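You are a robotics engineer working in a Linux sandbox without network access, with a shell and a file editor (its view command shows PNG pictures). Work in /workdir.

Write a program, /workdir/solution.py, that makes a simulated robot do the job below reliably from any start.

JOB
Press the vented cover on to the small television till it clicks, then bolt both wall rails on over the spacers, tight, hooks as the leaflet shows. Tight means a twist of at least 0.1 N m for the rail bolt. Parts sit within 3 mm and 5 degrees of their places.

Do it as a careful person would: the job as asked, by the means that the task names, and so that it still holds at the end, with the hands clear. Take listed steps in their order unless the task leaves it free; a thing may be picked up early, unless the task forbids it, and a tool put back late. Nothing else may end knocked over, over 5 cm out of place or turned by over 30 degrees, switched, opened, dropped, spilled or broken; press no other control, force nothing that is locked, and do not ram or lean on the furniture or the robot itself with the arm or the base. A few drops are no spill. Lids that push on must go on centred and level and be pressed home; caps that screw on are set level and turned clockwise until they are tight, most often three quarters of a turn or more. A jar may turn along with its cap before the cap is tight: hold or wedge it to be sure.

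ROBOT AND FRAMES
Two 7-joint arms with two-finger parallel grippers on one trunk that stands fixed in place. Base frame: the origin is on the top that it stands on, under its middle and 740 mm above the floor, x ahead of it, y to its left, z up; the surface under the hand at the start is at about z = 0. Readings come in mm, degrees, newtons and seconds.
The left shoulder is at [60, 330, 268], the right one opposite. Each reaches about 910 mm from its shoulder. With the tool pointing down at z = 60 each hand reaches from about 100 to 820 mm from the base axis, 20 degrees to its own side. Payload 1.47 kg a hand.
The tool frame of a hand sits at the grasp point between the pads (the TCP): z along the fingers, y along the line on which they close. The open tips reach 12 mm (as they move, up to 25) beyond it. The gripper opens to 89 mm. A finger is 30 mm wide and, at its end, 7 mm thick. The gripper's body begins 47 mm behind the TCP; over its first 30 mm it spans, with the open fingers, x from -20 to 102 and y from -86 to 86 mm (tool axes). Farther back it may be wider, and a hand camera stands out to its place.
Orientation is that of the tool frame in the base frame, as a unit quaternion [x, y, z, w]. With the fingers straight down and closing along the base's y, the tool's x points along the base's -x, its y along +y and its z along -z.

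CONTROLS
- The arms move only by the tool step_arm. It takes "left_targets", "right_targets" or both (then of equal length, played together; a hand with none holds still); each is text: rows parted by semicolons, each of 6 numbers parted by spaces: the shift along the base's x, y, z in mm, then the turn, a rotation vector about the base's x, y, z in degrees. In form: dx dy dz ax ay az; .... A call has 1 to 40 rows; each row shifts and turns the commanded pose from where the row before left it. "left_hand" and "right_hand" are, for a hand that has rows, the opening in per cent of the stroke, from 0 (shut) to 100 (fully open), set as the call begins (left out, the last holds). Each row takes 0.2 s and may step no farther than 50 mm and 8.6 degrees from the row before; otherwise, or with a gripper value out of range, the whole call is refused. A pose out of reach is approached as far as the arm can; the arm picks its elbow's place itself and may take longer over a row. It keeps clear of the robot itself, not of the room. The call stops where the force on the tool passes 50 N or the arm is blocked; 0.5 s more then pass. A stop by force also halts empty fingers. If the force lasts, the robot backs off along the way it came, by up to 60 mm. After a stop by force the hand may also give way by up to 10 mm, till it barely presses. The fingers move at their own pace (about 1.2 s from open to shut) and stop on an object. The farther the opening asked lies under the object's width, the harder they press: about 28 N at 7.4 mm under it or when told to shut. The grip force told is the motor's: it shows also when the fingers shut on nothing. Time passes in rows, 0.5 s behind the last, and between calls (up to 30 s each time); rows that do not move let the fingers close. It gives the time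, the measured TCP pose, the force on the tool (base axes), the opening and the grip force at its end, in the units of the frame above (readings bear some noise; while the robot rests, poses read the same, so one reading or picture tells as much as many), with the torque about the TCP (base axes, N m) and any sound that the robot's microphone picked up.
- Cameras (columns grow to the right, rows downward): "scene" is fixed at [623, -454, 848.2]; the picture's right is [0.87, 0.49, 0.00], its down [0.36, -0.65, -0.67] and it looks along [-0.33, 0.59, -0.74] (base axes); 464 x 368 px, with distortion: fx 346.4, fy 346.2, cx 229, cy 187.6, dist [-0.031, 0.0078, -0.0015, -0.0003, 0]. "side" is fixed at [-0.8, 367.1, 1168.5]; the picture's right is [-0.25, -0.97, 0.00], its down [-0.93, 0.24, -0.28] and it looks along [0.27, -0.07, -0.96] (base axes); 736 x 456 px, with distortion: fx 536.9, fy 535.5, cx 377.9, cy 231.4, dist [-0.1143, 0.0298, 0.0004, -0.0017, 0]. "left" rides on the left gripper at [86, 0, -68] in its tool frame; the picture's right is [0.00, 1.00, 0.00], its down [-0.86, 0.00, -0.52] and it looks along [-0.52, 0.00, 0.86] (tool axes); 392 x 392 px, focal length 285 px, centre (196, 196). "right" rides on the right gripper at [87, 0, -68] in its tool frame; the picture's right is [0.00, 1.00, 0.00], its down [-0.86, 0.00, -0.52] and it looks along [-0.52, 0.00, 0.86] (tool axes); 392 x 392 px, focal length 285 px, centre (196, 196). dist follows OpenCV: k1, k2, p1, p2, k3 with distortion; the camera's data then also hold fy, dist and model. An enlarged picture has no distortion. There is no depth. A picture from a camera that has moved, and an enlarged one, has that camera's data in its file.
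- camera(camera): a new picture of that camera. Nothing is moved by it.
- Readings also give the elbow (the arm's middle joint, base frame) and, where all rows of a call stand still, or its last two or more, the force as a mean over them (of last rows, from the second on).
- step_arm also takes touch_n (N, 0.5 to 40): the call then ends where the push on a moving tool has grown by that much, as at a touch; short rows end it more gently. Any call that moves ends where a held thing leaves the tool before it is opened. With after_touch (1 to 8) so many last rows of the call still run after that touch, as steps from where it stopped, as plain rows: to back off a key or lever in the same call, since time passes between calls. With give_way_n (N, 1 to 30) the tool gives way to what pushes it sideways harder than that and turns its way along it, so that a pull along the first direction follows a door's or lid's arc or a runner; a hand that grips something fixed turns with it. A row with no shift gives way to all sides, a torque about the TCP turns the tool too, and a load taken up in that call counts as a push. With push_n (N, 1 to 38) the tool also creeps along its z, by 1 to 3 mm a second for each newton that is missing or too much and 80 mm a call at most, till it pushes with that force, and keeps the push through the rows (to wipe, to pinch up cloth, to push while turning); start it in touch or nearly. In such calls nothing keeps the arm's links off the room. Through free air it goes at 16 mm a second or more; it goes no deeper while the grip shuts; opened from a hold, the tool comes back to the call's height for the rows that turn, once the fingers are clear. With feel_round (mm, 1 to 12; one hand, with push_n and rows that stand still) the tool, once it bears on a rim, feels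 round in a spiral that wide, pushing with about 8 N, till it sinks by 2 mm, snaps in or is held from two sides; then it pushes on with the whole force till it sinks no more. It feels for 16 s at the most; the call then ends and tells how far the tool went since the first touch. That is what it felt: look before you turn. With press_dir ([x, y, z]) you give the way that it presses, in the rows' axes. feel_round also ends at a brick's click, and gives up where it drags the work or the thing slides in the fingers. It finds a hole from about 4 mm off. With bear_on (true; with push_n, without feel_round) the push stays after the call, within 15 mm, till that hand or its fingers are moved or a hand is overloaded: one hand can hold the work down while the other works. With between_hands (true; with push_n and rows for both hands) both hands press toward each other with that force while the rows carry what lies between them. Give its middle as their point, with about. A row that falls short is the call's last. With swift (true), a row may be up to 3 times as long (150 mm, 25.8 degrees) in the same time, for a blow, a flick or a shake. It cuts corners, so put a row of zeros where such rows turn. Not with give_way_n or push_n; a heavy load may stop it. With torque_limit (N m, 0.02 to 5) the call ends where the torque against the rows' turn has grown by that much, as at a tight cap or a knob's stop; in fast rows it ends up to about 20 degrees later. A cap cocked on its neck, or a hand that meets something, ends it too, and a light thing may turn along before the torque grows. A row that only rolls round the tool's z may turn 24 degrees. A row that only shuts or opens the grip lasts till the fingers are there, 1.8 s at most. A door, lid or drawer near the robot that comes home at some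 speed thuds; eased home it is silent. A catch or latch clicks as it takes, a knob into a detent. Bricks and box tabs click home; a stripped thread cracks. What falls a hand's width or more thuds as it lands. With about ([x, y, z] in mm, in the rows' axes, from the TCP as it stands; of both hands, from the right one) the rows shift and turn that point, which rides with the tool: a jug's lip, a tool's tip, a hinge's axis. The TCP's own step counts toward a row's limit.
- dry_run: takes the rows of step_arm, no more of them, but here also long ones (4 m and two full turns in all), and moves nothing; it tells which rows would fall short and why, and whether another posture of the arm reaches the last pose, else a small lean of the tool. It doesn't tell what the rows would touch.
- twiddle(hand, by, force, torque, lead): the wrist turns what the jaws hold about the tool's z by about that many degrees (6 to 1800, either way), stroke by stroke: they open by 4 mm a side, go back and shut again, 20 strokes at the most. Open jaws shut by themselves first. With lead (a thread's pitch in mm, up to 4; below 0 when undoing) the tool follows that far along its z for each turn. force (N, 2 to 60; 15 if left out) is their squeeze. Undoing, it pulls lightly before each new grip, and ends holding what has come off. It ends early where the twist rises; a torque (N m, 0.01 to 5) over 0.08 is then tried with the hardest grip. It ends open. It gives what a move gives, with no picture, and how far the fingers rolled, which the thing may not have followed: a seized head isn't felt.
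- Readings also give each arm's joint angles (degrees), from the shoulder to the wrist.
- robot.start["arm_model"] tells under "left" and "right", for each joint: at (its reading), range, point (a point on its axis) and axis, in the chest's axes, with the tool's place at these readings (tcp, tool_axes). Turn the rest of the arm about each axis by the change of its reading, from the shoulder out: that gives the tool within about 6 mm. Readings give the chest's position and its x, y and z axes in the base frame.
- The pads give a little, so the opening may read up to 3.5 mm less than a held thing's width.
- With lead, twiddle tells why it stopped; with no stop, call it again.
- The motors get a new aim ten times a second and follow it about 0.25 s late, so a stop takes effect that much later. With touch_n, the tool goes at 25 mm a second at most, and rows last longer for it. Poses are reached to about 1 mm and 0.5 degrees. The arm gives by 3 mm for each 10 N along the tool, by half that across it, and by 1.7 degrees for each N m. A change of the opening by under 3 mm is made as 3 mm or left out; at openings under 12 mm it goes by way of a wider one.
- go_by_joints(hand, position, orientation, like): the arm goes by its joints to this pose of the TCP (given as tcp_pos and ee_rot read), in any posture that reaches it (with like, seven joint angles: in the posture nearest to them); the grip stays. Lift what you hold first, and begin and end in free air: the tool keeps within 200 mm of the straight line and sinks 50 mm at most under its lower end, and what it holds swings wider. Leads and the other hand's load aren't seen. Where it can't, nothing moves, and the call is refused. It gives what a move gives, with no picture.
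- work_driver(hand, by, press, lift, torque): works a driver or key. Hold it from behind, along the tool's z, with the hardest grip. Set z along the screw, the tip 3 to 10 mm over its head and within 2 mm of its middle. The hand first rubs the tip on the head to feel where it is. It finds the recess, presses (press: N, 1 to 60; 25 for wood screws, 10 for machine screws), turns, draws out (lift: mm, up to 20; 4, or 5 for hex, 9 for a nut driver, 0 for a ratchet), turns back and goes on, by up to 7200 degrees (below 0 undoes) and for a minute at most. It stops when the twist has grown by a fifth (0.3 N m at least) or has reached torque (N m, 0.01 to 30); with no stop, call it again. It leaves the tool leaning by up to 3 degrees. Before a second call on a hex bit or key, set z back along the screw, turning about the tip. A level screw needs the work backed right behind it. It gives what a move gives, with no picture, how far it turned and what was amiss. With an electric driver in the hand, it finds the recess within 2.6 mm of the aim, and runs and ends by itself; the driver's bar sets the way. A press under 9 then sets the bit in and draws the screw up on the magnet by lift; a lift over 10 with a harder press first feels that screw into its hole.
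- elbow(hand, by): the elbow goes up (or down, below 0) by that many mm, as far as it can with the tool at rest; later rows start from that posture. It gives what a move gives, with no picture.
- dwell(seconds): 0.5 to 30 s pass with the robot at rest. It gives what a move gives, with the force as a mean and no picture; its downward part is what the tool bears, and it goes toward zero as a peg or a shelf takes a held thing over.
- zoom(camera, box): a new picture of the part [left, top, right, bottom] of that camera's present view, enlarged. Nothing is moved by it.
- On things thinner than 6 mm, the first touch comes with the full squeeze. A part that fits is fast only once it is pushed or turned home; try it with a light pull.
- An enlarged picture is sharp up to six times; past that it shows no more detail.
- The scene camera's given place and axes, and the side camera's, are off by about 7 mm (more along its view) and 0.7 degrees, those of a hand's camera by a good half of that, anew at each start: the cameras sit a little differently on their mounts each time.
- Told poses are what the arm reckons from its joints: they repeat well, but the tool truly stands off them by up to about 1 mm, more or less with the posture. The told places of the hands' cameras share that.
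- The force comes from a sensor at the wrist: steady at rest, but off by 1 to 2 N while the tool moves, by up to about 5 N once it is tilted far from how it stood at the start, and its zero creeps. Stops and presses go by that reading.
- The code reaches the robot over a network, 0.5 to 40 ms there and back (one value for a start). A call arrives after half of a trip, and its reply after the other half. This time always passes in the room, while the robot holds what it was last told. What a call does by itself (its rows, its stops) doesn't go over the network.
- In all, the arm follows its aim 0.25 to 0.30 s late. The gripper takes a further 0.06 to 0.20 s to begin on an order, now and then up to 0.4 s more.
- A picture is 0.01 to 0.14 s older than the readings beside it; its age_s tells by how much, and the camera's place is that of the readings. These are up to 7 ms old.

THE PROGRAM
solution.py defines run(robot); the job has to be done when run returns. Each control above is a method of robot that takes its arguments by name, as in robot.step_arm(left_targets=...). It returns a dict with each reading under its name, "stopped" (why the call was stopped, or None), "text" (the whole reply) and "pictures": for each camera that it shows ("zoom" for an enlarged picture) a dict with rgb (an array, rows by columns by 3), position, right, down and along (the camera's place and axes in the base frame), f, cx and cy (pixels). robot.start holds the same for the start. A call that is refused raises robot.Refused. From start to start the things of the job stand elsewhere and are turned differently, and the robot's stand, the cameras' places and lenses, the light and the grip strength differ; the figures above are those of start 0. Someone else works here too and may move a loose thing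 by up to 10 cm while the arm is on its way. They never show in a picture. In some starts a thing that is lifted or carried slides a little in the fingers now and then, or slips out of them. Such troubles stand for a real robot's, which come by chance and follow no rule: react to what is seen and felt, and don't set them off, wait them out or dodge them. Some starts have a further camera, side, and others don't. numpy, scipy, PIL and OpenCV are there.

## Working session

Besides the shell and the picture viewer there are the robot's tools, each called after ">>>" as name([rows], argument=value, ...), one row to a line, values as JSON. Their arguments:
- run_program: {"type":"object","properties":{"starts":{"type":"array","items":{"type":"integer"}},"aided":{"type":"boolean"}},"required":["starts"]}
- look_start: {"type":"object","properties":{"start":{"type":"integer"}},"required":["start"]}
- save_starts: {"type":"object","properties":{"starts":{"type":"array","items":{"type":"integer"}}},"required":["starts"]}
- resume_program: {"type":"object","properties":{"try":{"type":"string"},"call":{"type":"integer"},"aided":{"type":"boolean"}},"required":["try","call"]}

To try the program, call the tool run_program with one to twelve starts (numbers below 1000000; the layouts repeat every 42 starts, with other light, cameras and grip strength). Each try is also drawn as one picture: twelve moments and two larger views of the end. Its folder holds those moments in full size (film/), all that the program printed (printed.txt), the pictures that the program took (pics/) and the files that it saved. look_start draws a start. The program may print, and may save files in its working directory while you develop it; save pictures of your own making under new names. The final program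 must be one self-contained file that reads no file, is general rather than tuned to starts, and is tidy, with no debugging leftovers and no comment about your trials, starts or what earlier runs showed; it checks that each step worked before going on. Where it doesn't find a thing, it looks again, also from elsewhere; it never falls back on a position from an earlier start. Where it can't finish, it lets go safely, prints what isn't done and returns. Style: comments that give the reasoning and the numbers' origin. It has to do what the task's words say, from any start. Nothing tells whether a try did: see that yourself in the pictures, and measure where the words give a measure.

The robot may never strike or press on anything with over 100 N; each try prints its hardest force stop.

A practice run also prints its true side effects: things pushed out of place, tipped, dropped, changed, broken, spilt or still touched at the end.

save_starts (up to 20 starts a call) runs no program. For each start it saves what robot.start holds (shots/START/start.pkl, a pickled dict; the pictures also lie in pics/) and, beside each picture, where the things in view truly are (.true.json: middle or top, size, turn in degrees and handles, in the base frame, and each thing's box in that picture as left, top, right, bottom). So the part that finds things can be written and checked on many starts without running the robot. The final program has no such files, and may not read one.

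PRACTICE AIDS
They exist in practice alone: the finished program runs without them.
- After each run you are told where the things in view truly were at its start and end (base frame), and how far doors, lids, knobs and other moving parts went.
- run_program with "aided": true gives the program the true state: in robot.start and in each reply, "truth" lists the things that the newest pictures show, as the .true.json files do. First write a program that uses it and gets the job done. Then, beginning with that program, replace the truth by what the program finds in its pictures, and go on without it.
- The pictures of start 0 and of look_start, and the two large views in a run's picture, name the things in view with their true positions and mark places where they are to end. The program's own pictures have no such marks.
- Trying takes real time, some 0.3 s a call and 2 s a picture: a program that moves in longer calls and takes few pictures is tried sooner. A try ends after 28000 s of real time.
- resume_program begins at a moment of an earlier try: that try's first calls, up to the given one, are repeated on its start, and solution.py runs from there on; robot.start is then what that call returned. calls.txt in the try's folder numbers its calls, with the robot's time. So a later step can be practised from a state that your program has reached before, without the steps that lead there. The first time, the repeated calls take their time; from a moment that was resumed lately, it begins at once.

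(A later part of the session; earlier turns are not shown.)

```bash
cd /workdir && cat src/p0_head.py src/p1_geom.py src/p2_arm.py
```

```text
"""Fit the vented cover, four spacers, two wall rails and four bolts to a small television.

The order is the leaflet's: cover (pressed till it snaps), spacers, rails with their hooks toward
the top of the set, bolts, and last the electric driver, which then goes back into its block.

All is found with the two hand cameras, which are first calibrated on the television's four brass
bosses. Each part is measured before it is gripped, again in the fingers, and again where it ends.

Units are mm, degrees and newtons. Sizes of parts and furniture were measured in camera pictures;
those of the hand and its limits come from the robot's description. An "agreement" is the share of
a model's outline that lies on an edge in a picture; about half is asked for, as fingers, shadows
and glints may hide the rest. A "cost" only ranks choices, and is 1 for a mild drawback.
"""
from contextlib import suppress
from dataclasses import dataclass, field, replace
from itertools import product

import cv2
import numpy as np
from scipy import ndimage
from scipy.optimize import least_squares
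from scipy.sparse.csgraph import dijkstra
from scipy.spatial.transform import Rotation


class Trouble(Exception):
    """A step did not work; the caller may try it another way."""


class Shifted(Trouble):
    """The set is not where it was measured."""


class Missing(Trouble):
    """A part has been looked for everywhere in vain."""


# ------------------------------------------------------------------------------------ geometry

UP = np.array([0.0, 0.0, 1.0])


def norm(v):
    return np.linalg.norm(v, axis=-1)


def wrap(degrees, period=360.0):
    return (degrees + period / 2) % period - period / 2


def bearing(v):
    return np.degrees(np.arctan2(v[..., 1], v[..., 0]))


def spin(axis, degrees):
    """Rotation matrices about a unit axis, one for each angle."""
    k = np.cross(np.eye(3), axis)
    a = np.radians(np.asarray(degrees, float))[..., None, None]
    return np.eye(3) + np.sin(a) * k + (1 - np.cos(a)) * (k @ k)


def down(yaw, pitch=0.0):
    """Tool axes with the fingers down and the camera looking toward `yaw`.

    The fingers always close level. A positive pitch raises the camera over them.
    """
    return spin(UP, yaw) @ spin([0, 1, 0], pitch) @ np.diag([-1.0, 1.0, -1.0])


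def grid(*axes):
    """All combinations of the given values, one column for each axis."""
    return [a.ravel() for a in np.meshgrid(*axes, indexing="ij")]


@dataclass
class Pose:
    """A place and its axes. Calling it maps points out of its frame; `*` chains two poses."""

    p: np.ndarray
    R: np.ndarray = field(default_factory=lambda: np.eye(3))

    def __post_init__(self):
        self.p = np.array(self.p, float)

    def __call__(self, points):
        return np.asarray(points, float) @ self.R.T + self.p

    def __mul__(self, other):
        return Pose(self(other.p), self.R @ other.R)

    def inverse(self):
        return Pose(-self.p @ self.R, self.R.T)

    def shifted(self, by):
        return Pose(self.p + by, self.R)

    @property
    def yaw(self):
        return float(bearing(self.R[:, 0]))

    @property
    def tilt(self):
        return float(np.degrees(np.arccos(np.clip(self.R[2, 2], -1, 1))))


def nudge(v):
    """A pose from a shift and a rotation vector in degrees."""
    return Pose(v[:3], Rotation.from_rotvec(np.transpose(v[3:6]), degrees=True).as_matrix())


def level(x, y, z=0.0, yaw=0.0):
    return Pose([x, y, z], spin(UP, yaw))


def match(points, places):
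    """The level pose that takes points as near as can be to their places."""
    a, b = points @ [1, 1j, 0], places @ [1, 1j, 0]
    turn = np.angle(np.vdot(a - a.mean(), b - b.mean()))
    shift = b.mean() - a.mean() * np.exp(1j * turn)
    return level(shift.real, shift.imag, 0, np.degrees(turn))


def turn_between(start, end):
    """The rotation vector, in degrees, that takes one set of axes to another."""
    return Rotation.from_matrix(end @ start.T).as_rotvec(degrees=True)


# ---------------------------------------------------------------------------- arm and hand model

STROKE = 88.8           # the opening read with the fingers wide
SHUT = 0.5              # an opening under this has nothing in it
# The hand cameras' nominal mounting in the tool frame; the columns are right, down and along.
CAMERA_PLACE = np.array([86.7, 0.0, -68.2])
CAMERA_AXES = np.array([[0, 1, 0], [-0.856, 0, -0.517], [-0.517, 0, 0.856]]).T
WRIST_REACH = 645.0     # shoulder to wrist is 649 with the elbow straight, where control is poor
JOINT_MARGIN = 4.0      # kept from the joints' ends, for the small moves that follow a planned one


def finger_reach(opening):
    """How far the tips stand beyond the TCP: 12 open, 25 shut, as they swing on 55 mm links."""
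    return np.sqrt(55.0**2 - (35.5 - (STROKE - opening) / 2) ** 2) - 30.0


def hand_balls(opening):
    """The hand as balls (x, y, z, radius) in the tool frame.

    The first 32 are the fingers, 30 wide and 7 thick at their ends. Their links, the gripper's
    body, the camera and the wrist follow.
    """
    tip, half = finger_reach(opening), opening / 2
    balls = [(x, s * (half + 3.5), tip - back, 3.5)
             for s in (-1, 1) for back in (3.5, 10) for x in np.linspace(-11.5, 11.5, 5)]
    balls += [(x, s * (half + 7.5), tip - back, 7)
              for s in (-1, 1) for back in (18, 30) for x in (-8.5, 0, 8.5)]
    for s in (-1, 1):
        balls += [(0, s * (half + 10), tip - 48, 16), (0, s * (half + 22), -48, 20),
                  (0, s * 18, -85, 40), (0, s * 18, -120, 40)]
    balls += [(-25, 0, -105, 28), (*CAMERA_PLACE, 24), (58, 0, -100, 20),
              (0, 0, -170, 50), (0, 0, -215, 55)]
    return np.array(balls)


class Chain:
    """Kinematics of one arm, for many postures at once."""

    def __init__(self, start, side):
        model = start["arm_model"][side]
        chest = Pose(start["chest position"], np.array(start["chest axes"]).T)
        self.zero = np.array(model["at"])
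        self.low, self.high = np.array(model["range"]).T
        self.low[1] = -75.0     # leaning back farther folds the hand on to the shoulder
        self.points = chest(model["point"])
        self.axes = np.array(model["axis"]) @ chest.R.T
        self.axes /= norm(self.axes)[:, None]
        self.tool = chest * Pose(model["tcp"], np.array(model["tool_axes"]).T)
        self.shoulder = self.points[1]

    def forward(self, q):
        """Tool places and axes, and each joint's point and axis."""
        q = np.atleast_2d(q)
        R, t = np.tile(np.eye(3), (len(q), 1, 1)), np.zeros((len(q), 3))
        points, axes = [], []
        for i in range(7):
            points.append(R @ self.points[i] + t)
            axes.append(R @ self.axes[i])
            R = R @ spin(self.axes[i], q[:, i] - self.zero[i])
            t = points[i] - R @ self.points[i]
        return R @ self.tool.p + t, R @ self.tool.R, np.stack(points, 1), np.stack(axes, 1)

    def pose(self, q):
        p, R, _, _ = self.forward(q)
        return Pose(p[0], R[0])

    def solve(self, p, R, q, rounds=25):
        """Damped least squares from q, the way the arm's own controller moves; (q, reached)."""
        q = np.array(np.atleast_2d(q))
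        low, high = self.low + JOINT_MARGIN, self.high - JOINT_MARGIN
        free = np.ones_like(q)
        for _ in range(rounds):
            tcp, axes, points, joints = self.forward(q)
            # 200 mm for a radian weighs a turn like the shift that it gives the wrist.
            miss = np.c_[p - tcp, 100 * np.cross(axes, R, axis=-2).sum(-1)]
            if norm(miss).max() < 0.05:
                break
            J = np.concatenate([np.cross(joints, tcp[:, None] - points), 200 * joints], -1)
            push = np.linalg.solve((J * free[..., None]).mT @ J + 60 * np.eye(6), miss[..., None])
            wish = np.degrees(J @ push)[..., 0]
            step = wish * free
            q = np.clip(q + step * (20 / np.maximum(20, abs(step).max(1)))[:, None], low, high)
            free = np.where((q <= low) & (wish < 0) | (q >= high) & (wish > 0), 0.0, 1.0)
        facing = (axes * R).sum((-1, -2)) > 2.9
        return q, (norm(miss) < 0.5) & facing & (norm(points[:, 4] - self.shoulder) < WRIST_REACH)

    def postures(self, p, R, swivel=0.0):
        """Solve from a plain elbow-up posture that faces each target, the elbow swung aside."""
        q = np.tile([0.0, -10.0, swivel, 120.0, 0.0, 70.0, 0.0], (len(p), 1))
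        wrist = p - 150 * R[..., 2]
        ahead = self.forward(q[0])[0][0] - self.shoulder
        q[:, 0] = wrap(bearing(wrist - self.shoulder) - bearing(ahead)) * self.axes[0, 2]
        _, axes, _, joints = self.forward(q)
        roll = np.arctan2((np.cross(axes[..., 1], R[..., 1]) * joints[:, 6]).sum(-1),
                          (axes[..., 1] * R[..., 1]).sum(-1))
        q[:, 6] = np.degrees(roll)
        return self.solve(p, R, q)

    def strain(self, q):
        """A cost that grows near the joints' ends, with a twisted arm and at full stretch."""
        room = np.minimum(q - self.low, self.high - q)
        stretch = norm(self.forward(q)[2][:, 4] - self.shoulder)
        return ((np.maximum(0, 18 - room) ** 2).sum(-1) / 100 + abs(q[:, [2, 4]]).sum(-1) / 80
                + np.maximum(0, stretch - WRIST_REACH + 30) / 15)

    def balls(self, q, hand):
        """Centres and radii of the balls that stand for the hand and, last six, the links."""
        tcp, axes, points, _ = self.forward(q)
        shoulder, elbow, wrist = points[:, 1], points[:, 3], points[:, 4]
        links = [(2 * shoulder + elbow) / 3, (shoulder + 2 * elbow) / 3, elbow,
                 (2 * elbow + wrist) / 3, (elbow + 2 * wrist) / 3, wrist]
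        centres = np.concatenate([hand[:, :3] @ axes.mT + tcp[:, None], np.stack(links, 1)], 1)
        return centres, np.r_[hand[:, 3], 80, 80, 115, 75, 70, 90]


def prism(centre, yaw, half_x, half_y, top, rounding=0.0):
    """An obstacle that stands on the table: a box, or with `rounding` a cylinder."""
    return [centre[0], centre[1], yaw, half_x, half_y, rounding, top]


def prism_gaps(points, prisms):
    """The distance from each point to the nearest prism, negative inside."""
    x, y, yaw, half_x, half_y, rounding, top = np.array(prisms, np.float32).T
    px, py, pz = np.moveaxis(points.astype(np.float32), -1, 0)[..., None]
    c, s = np.cos(np.radians(yaw)), np.sin(np.radians(yaw))
    u = abs((px - x) * c + (py - y) * s) - half_x
    v = abs((py - y) * c - (px - x) * s) - half_y
    aside = np.hypot(np.maximum(u, 0), np.maximum(v, 0)) + np.minimum(np.maximum(u, v), 0) - rounding
    above = pz - top
    outside = np.hypot(np.maximum(aside, 0), np.maximum(above, 0))
    return (outside + np.minimum(np.maximum(aside, above), 0)).min(-1)


def ball_gaps(points, balls):
    return (norm(points[..., None, :] - balls[:, :3]) - balls[:, 3]).min(-1)


# ----------------------------------------------------------------------------------- the things

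# Each kind as solids (x, y, half length, half width, rounding, bottom, top) in its own frame, whose
# origin is the middle of its underside. x runs from the cover's label to its vents, along a rail
# to its hook and along the blocks. The driver's origin is its tip.
SHAPES = {
    "cover": [(0, 0, 80, 85, 0, 0, 23), (5, 0, 35, 18, 0, 23, 39)],
    "spacer": [(0, 0, 0, 0, 8, 0, 14)],
    "rail": [(0, 0, 100, 16.9, 0, 0, 2), (0, -16, 99.9, 1, 0, 0.1, 12), (0, 16, 99.9, 1, 0, 0.1, 12),
             (90, 0, 10, 15, 0, 24, 26), (99, 0, 0.9, 14.9, 0, 1, 25)],
    "bolt": [(0, 0, 0, 0, 3, 0, 22), (0, 0, 0, 0, 5.5, 22, 26)],
    "driver": [(0, 0, 21, 21, 0, 90, 220), (0, 0, 8, 34, 0, 95, 110), (0, 0, 0, 0, 4, 0, 90)],
    "tool block": [(0, 0, 53, 35, 0, 0, 70)],
    "bolt block": [(0, 0, 68, 16, 0, 0, 18)],
}
BOSS_TOP = 55.0         # the set's four threaded bosses stand in the usual 100 mm square
BOSSES = np.array([[-50, -50, 0], [50, -50, 0], [-50, 50, 0], [50, 50, 0]], float)
DRIVER_TOP = 226.0      # as it stands in its block, its tip 6 mm over the bench
TRANSIT_GAP = 20.0      # on the way: the arm's model is good to 6 mm, a part's place to about 10
STILL = np.zeros(6)


@dataclass(eq=False)
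class Thing:
    """A part, a tool or an obstacle, where it was last seen or left."""

    kind: str
    pose: Pose
    shape: list = None
    fitted: bool = False
    certain: bool = False                           # told by a close-up, which outranks wide views
    on_set: bool = False                            # fallen on to the set or its mat
    votes: int = 0                                  # signs seen that a rail's hook is at this end

    def __post_init__(self):
        self.shape = self.shape or SHAPES[self.kind]

    @property
    def small(self):
        return self.kind in ("spacer", "bolt")

    @property
    def toppled(self):
        return self.pose.tilt > 45

    def solids(self, count=24):
        """The corners of each of its convex solids, in its own frame."""
        a = (np.arange(count) + 0.5) * 2 * np.pi / count
        round_ = np.c_[np.cos(a), np.sin(a)]
        return [np.unique([(*p, z) for p in np.sign(round_) * (length, width) + rounding * round_ + (x, y)
                           for z in (bottom, top)], axis=0)
                for x, y, length, width, rounding, bottom, top in self.shape]

    def points(self):
        """Its corners and the points half way between them, close enough to test for a collision."""
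        return np.concatenate([np.unique((s[:, None] + s).reshape(-1, 3) / 2, axis=0) for s in self.solids(4)])

    def middle(self):
        return self.pose([0, 0, max(solid[-1] for solid in self.shape) / 2])

    def prisms(self):
        if self.pose.tilt > 5:
            corners = self.pose(np.concatenate(self.solids()))
            return [prism(self.middle(), 0, 0, 0, corners[:, 2].max(), norm((corners - self.middle())[:, :2]).max())]
        return [prism(self.pose([x, y, 0]), self.pose.yaw, length, width, self.pose.p[2] + top, rounding)
                for x, y, length, width, rounding, _, top in self.shape]


class Room:
    """What the arms have to keep clear of."""

    def __init__(self):
        self.tv = None      # on the table under the middle of the bosses, x toward the set's top
        self.things = []
        self.surveyed = False
        # The mast between the arms leans back from a clamp at the origin and carries a camera.
        self.mast = np.array([(-0.25 * (z - 120), 0, z, 25) for z in range(120, 760, 40)]
                             + [(-150, 0, 800, 110)])

    def furniture(self):
        prisms = [prism((0, 0), 0, 0, 0, 50, 57), prism((0, 0), 0, 0, 0, 130, 40)]     # the clamp
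        if self.tv is None:     # the driver or the leaflet could be anywhere ahead
            return prisms + [prism((600, 0), 0, 200, 900, 270)]
        # (x, y, half depth, half width, top) from the set: its mat, its rim, back and bay, the
        # leaflet leaning back in four steps, the wall behind the bench and the shelf to its left.
        boxes = [(10, 0, 150, 240, 7), (7, 0, 136, 217, 22), (9, 0, 120, 202, 34), (0, 0, 84, 88, BOSS_TOP)]
        boxes += [(210 + 48 * i, 0, 26, 215, 67 * (i + 1)) for i in range(4)]
        boxes += [(500, 0, 100, 2000, 2000), (-400, 940, 410, 250, 2000)]
        return prisms + [prism(self.tv([x, y, 0]), self.tv.yaw, a, b, top) for x, y, a, b, top in boxes]

    def on_bench(self, points, margin=0.0):
        """Which of these points are over the bench top, which is 1210 mm wide, the set midway."""
        x, y, _ = np.moveaxis(self.tv.inverse()(points), -1, 0)
        return (abs(y) < 605 - margin) & (x < 360 - margin) & (points[..., 0] > -40 + margin)

    def prisms(self, ignore=()):
        prisms = self.furniture() + [p for t in self.things if t not in ignore for p in t.prisms()]
        if self.tv and not self.surveyed:   # the driver could stand anywhere beside the set
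            prisms += [prism(self.tv([200, side * 450, 0]), self.tv.yaw, 160, 180, 230) for side in (-1, 1)]
        return prisms


# ------------------------------------------------------------------------------------- the arms

class Link:
    """Passes calls to the robot and keeps its newest readings."""

    def __init__(self, robot):
        self.robot = robot
        self.readings = dict(robot.start)

    def __call__(self, control, **arguments):
        try:
            reply = getattr(self.robot, control)(**arguments)
        except self.robot.Refused as refusal:
            raise Trouble(f"{control} was refused: {refusal}") from refusal
        self.readings.update(reply)
        return reply


class Arm:
    """One arm with its hand and camera: what it may touch, its moves and its pictures."""

    def __init__(self, link, side, room):
        self.link, self.side, self.room = link, side, room
        self.chain = Chain(link.robot.start, side)
        self.base = self.chain.shoulder * [1, 1, 0]
        self.other = None
        self.aim = self.pose            # the commanded pose, from which rows count
        self.camera_error = np.zeros(6)
        self.held = None                # the thing in the fingers
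        self.grip = None                # and its pose in the tool frame
        self.width = None               # the opening with which it was taken
        self.home = None                # and where it was taken from
        self.parked = False

    def read(self, name):
        return np.array(self.link.readings[f"{self.side}_{name}"], float)

    @property
    def pose(self):
        return Pose(self.read("tcp_pos"), Rotation.from_quat(self.read("ee_rot")).as_matrix())

    @property
    def q(self):
        return self.read("joint angles")

    @property
    def opening(self):
        return float(self.read("opening"))

    @property
    def load(self):
        """Where the held thing is."""
        return self.pose * self.grip

    def fingertips(self):
        """The height of the fingers' lowest point."""
        fingers = hand_balls(self.opening)[:32]
        return (self.pose(fingers[:, :3])[:, 2] - fingers[:, 3]).min()

    # Clearance and routes

    def column(self):
        """The post that carries the shoulder, and its flange on the bench."""
        return [prism(self.base, 0, 0, 0, 14, 64), prism(self.base, 0, 0, 0, 230, 47)]

    def body(self):
        """The whole arm as balls, where it is now."""
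        centres, radii = self.chain.balls(self.q, hand_balls(self.opening)[32:])
        return np.c_[centres[0], radii + 25]

    def gaps(self, q, opening=None, ignore=(), snug=False, with_other=True):
        """For each posture the least gap between arm, hand or load and anything else.

        With `snug` the hand is at work: its load may touch, and the fingers' gaps count sixfold.
        """
        hand = hand_balls(self.opening if opening is None else opening)
        if self.held and not snug:
            corners = self.grip(self.held.points())
            hand = np.r_[hand, np.c_[corners, np.zeros(len(corners))]]
        centres, radii = self.chain.balls(q, hand)
        prisms = self.room.prisms([self.held, *ignore]) + self.other.column()
        gap = prism_gaps(centres, prisms)
        # The robot refuses ways that come near the other shoulder and the arm folded over it.
        far = np.r_[self.room.mast, [(*(self.other.chain.shoulder + z * UP), 170) for z in (0, 120, 240)]]
        far = np.r_[far, self.other.body()] if with_other else far
        gap[:, 32:] = np.minimum(gap[:, 32:], ball_gaps(centres[:, 32:], far))
        gap[:, 32:] = np.minimum(gap[:, 32:], centres[:, 32:, 2])
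        own = np.minimum(prism_gaps(centres[:, :-6], self.column()),
                         norm(centres[:, :-6] - self.chain.shoulder) - 85)
        own[:, 32:] -= 14       # the robot keeps its camera some 20 mm off its own body
        # Its fingers it keeps 78 mm off the column's axis, which begins 55 mm over the bench.
        axis = self.base + np.clip(centres[:, :32, 2:], 55, 268) * UP
        own[:, :32] = np.minimum(own[:, :32], norm(centres[:, :32] - axis) - 78)
        gap[:, :-6] = np.minimum(gap[:, :-6], own)
        gap -= radii
        gap[:, :32] *= 6 if snug else 1
        return gap.min(1)

    def postures(self, p, R, swivels=(0, -50, 50), least_gap=6.0, **clearance):
        """The best posture for each pose and its cost, which is infinite where there is none."""
        best, costs = np.zeros((len(p), 7)), np.full(len(p), np.inf)
        for swivel in swivels:
            pending = np.flatnonzero(costs > 1.0)
            if not len(pending):
                break
            q, reached = self.chain.postures(p[pending], R[pending], swivel)
            pending, q = pending[reached], q[reached]
            if len(pending):
                gap = self.gaps(q, with_other=False, **clearance)
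                cost = np.where(gap > least_gap, self.chain.strain(q) + np.maximum(0, 30 - gap) / 10, np.inf)
                better = cost < costs[pending]
                best[pending[better]], costs[pending[better]] = q[better], cost[better]
        return best, costs

    def is_free(self, start, end, need):
        steps = int(abs(end - start).max() / 2.5) + 2       # some 20 mm apart at the hand
        return self.gaps(np.linspace(start, end, steps)).min() >= need

    def waypoints(self, ends):
        """Postures by which to get round things: over and beside both ends, and high up between them."""
        tcp, axes, _, _ = self.chain.forward(ends)
        end, rise, turn, aside = grid([0, 1], [50, 120, 220], range(0, 360, 60), [0, 70])
        shifts = spin(UP, bearing(tcp[end] - self.base) + turn)[..., 0] * aside[:, None] + rise[:, None] * UP
        near, reached = self.chain.solve(tcp[end] + shifts, axes[end], ends[end])
        share, j2, j4 = grid(np.linspace(0, 1, 4), [-45, -20, 5], [100, 125, 145])
        between = ends[0] + share[:, None] * (ends[1] - ends[0])
        between[:, 1:6] = np.c_[j2, 0 * j2, j4, 0 * j2, 180 - j4 - j2]   # fingers down
        return np.unique(np.r_[near[reached], between], axis=0)

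    def route(self, goal, gap):
        """Postures that lead to `goal` and keep `gap` mm from everything, or None."""
        ends = np.array([self.q, goal])
        needs = np.minimum(gap, self.gaps(ends) - 2)
        if self.is_free(*ends, needs.min()):
            return [goal]
        nodes = self.waypoints(ends)
        nodes = np.r_[ends, nodes[self.gaps(nodes) > gap]]
        needs = np.r_[needs, np.full(len(nodes) - 2, gap)]
        lengths = norm((nodes[:, None] - nodes) * [1, 1.5, 1, 1, 0.6, 0.6, 0.2]) + 20
        lengths[0, 1] = lengths[1, 0] = np.inf
        free = set()
        for _ in range(300):    # only the legs of the shortest way are tested; a blocked one is struck out
            distance, before = dijkstra(lengths, indices=1, return_predecessors=True)
            if np.isinf(distance[0]):
                break
            path = [0]
            while path[-1] != 1:
                path.append(before[path[-1]])
            for a, b in zip(path, path[1:]):
                if (a, b) not in free and not self.is_free(nodes[a], nodes[b], min(needs[[a, b]])):
                    lengths[a, b] = lengths[b, a] = np.inf
                    break
                free.add((a, b))
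            else:
                return list(nodes[path[1:]])
        return None

    # Moves

    def travel(self, goal):
        """Go to a posture through free air, in pieces short enough to stay on the checked line."""
        self.parked = False
        route = self.route(goal, TRANSIT_GAP) or self.route(goal, 8)    # the last resort of a hemmed-in arm
        if not route:
            raise Trouble(f"the {self.side} arm has no free way")
        for waypoint in route:
            pieces = int(abs(waypoint - self.q)[:6].max() / 60) + 1
            for q in np.linspace(self.q, waypoint, pieces + 1)[1:]:
                pose = self.chain.pose(q)
                reply = self.link("go_by_joints", hand=self.side, position=pose.p.tolist(), like=q.tolist(),
                                  orientation=Rotation.from_matrix(pose.R).as_quat().tolist())
                self.aim = self.pose if reply["stopped"] else pose
                if reply["stopped"]:
                    raise Trouble(f"the {self.side} arm was stopped: {reply['stopped']}")

    def targets(self, rows):
        return {f"{self.side}_targets": ";".join(" ".join(f"{v:.3f}" for v in row) for row in rows)}

    def step(self, rows, opening=None, **options):
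        """Play rows of step_arm and keep track of the commanded pose."""
        self.parked = False
        if opening is not None:
            options[f"{self.side}_hand"] = float(np.clip(100 * opening / STROKE, 0, 100))
        reply = self.link("step_arm", **self.targets(rows), **options)
        total = np.sum(rows, 0)
        self.aim = Pose(self.aim.p + total[:3], nudge(total).R @ self.aim.R)
        if reply["stopped"] or "push_n" in options or "out of reach" in reply["text"]:
            self.aim = self.pose
        return reply

    def rows_to(self, target, stride):
        """Equal rows to a pose, within step_arm's limits of 40 rows and 8.6 degrees a row."""
        whole = np.r_[target.p - self.aim.p, turn_between(self.aim.R, target.R)]
        count = int(min(38, max(norm(whole[:3]) / stride, norm(whole[3:]) / 8) + 1))
        return [whole / count] * count

    def can_move(self, target):
        return "would fall short" not in self.link("dry_run", **self.targets(self.rows_to(target, 15)))["text"]

    def move(self, target, stride=35.0, **options):
        """Go straight to a pose, by `stride` mm a row at most, and come to rest there."""
        return self.step(self.rows_to(target, stride) + [STILL], **options)

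    def settle(self, target, within=0.4):
        """Go to a pose and trim what friction in the joints leaves, which is up to 0.7 mm."""
        self.move(target)
        for gain in (0.8, 0.6, 0.4, 0.4):
            miss = target.p - self.pose.p
            if norm(miss[:2]) < within and abs(miss[2]) < 1.5:
                return
            self.move(self.aim.shifted(gain * miss))
        if norm(target.p - self.pose.p) > 2:
            raise Trouble(f"the {self.side} hand does not get to its place")

    def rise(self, height, **options):
        return self.move(self.aim.shifted(height * UP), **options)

    def press(self, force, **options):
        return self.step([STILL] * 4, push_n=force, press_dir=[0, 0, -1], **options)

    def set_opening(self, opening):
        return self.step([STILL], opening)

    def put_down(self):
        """Lower whatever is in the fingers straight down till it touches, and let go of it there."""
        self.rise(2 - self.fingertips(), stride=2, touch_n=3)
        self.held = None
        self.set_opening(self.opening + 8)
        self.rise(40, stride=10)
        self.aim = self.pose

    def park(self):
        """Fold the arm up high, turned as far from the middle of the bench as the shelf allows."""
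        if self.parked:
            return
        turns = np.array([75.0, 50, 25, 0]) * np.sign(self.base[1])
        if self.room.tv is None and self.side == "left":
            turns = turns[-1:]      # the shelf's place is not known yet
        q, costs = self.postures(self.base + spin(UP, turns) @ [250, 0, 450], down(turns + 180), [0])
        self.travel(q[np.argmin(costs - abs(turns) / 100)])
        self.parked = True

    # Pictures

    def camera(self, tool=None):
        """The camera's pose (x right, y down, z along its view) for a tool pose."""
        return (tool or self.pose) * Pose(CAMERA_PLACE, CAMERA_AXES) * nudge(self.camera_error)

    def picture(self, box):
        data = self.link("zoom", camera=self.side, box=[int(v) for v in box])["pictures"]["zoom"]
        # The picture's axes are told to more digits than the tool's quaternion.
        u, _, vt = np.linalg.svd(np.array([data["right"], data["down"], data["along"]]).T @ CAMERA_AXES.T)
        tool = Pose(self.read("tcp_pos"), u @ vt)
        centre = np.array([data["cx"], data["cy"]]) - 0.5       # told for pixel corners
        return Shot(data["rgb"].astype(np.float32), data["f"], centre, tool, self.camera(tool), self.opening)

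    def look(self, target, width):
        """An enlarged picture of about `width` mm round a point."""
        x, y, depth = self.camera().inverse()(target)
        half = int(np.clip(FOCAL * width / depth / 2, 33, PICTURE / 2))     # sharp up to six times
        corner = np.clip(np.round(FOCAL * np.array([x, y]) / depth + PICTURE / 2 - half), 0, PICTURE - 2 * half)
        return self.picture([*corner, *(corner + 2 * half)])

    def panorama(self):
        """The whole view at twice the resolution, put together from its quarters."""
        if not self.held and self.opening < 80:
            self.set_opening(STROKE)
        half = PICTURE // 2
        shots = [self.picture([x, y, x + half, y + half]) for y in (0, half) for x in (0, half)]
        # Each quarter has an exposure of its own, so match them along their seams.
        a, b, c, d = (shot.rgb for shot in shots)
        upper = np.hstack([a, b * a[:, -2:].sum() / b[:, :2].sum()])
        lower = np.hstack([c, d * c[:, -2:].sum() / d[:, :2].sum()])
        return replace(shots[0], rgb=np.vstack([upper, lower * upper[-2:].sum() / lower[:2].sum()]))


def viewpoints(target, distance, yaw, pitch):
    """Tool places and axes from which the camera looks at a point."""
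    R = down(yaw, pitch)
    return target - R @ CAMERA_PLACE - (R @ CAMERA_AXES[:, 2]) * np.asarray(distance)[..., None], R
```

```bash
cd /workdir && head -70 runs/045_start328/calls.txt | tr '\n' ';'; ls runs/045_start328
```

```text
1 1.2 s step_arm;2 2.1 s step_arm;3 6.0 s go_by_joints;4 9.5 s go_by_joints;5 9.5 s zoom;6 9.5 s zoom;7 11.2 s go_by_joints;8 12.7 s go_by_joints;9 16.4 s go_by_joints;10 16.4 s zoom;11 18.2 s go_by_joints;12 18.2 s zoom;13 19.4 s go_by_joints;14 19.4 s zoom;15 21.7 s go_by_joints;16 21.7 s zoom;17 23.0 s go_by_joints;18 23.0 s zoom;19 25.4 s go_by_joints;20 25.4 s zoom;21 27.0 s go_by_joints;22 27.0 s zoom;23 29.2 s go_by_joints;24 29.2 s zoom;25 35.4 s go_by_joints;26 37.2 s go_by_joints;27 39.1 s go_by_joints;28 41.5 s go_by_joints;29 43.8 s go_by_joints;30 43.8 s zoom;31 45.8 s go_by_joints;32 45.8 s zoom;33 47.1 s go_by_joints;34 47.1 s zoom;35 49.4 s go_by_joints;36 49.4 s zoom;37 50.6 s go_by_joints;38 50.6 s zoom;39 53.0 s go_by_joints;40 53.0 s zoom;41 54.6 s go_by_joints;42 54.7 s zoom;43 57.0 s go_by_joints;44 57.0 s zoom;45 62.9 s go_by_joints;46 65.2 s go_by_joints;47 65.2 s zoom;48 65.2 s zoom;49 65.2 s zoom;50 65.2 s zoom;51 70.7 s go_by_joints;52 73.3 s go_by_joints;53 73.3 s zoom;54 73.3 s zoom;55 73.3 s zoom;56 73.3 s zoom;57 78.2 s go_by_joints;58 80.7 s go_by_joints;59 80.7 s zoom;60 80.7 s zoom;61 80.7 s zoom;62 80.7 s zoom;63 84.8 s go_by_joints;64 86.5 s go_by_joints;65 86.5 s zoom;66 86.5 s zoom;67 86.5 s zoom;68 86.5 s zoom;69 91.2 s go_by_joints;70 93.1 s go_by_joints;calls.txt
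film
film.png
pics
printed.txt
solution.py
```

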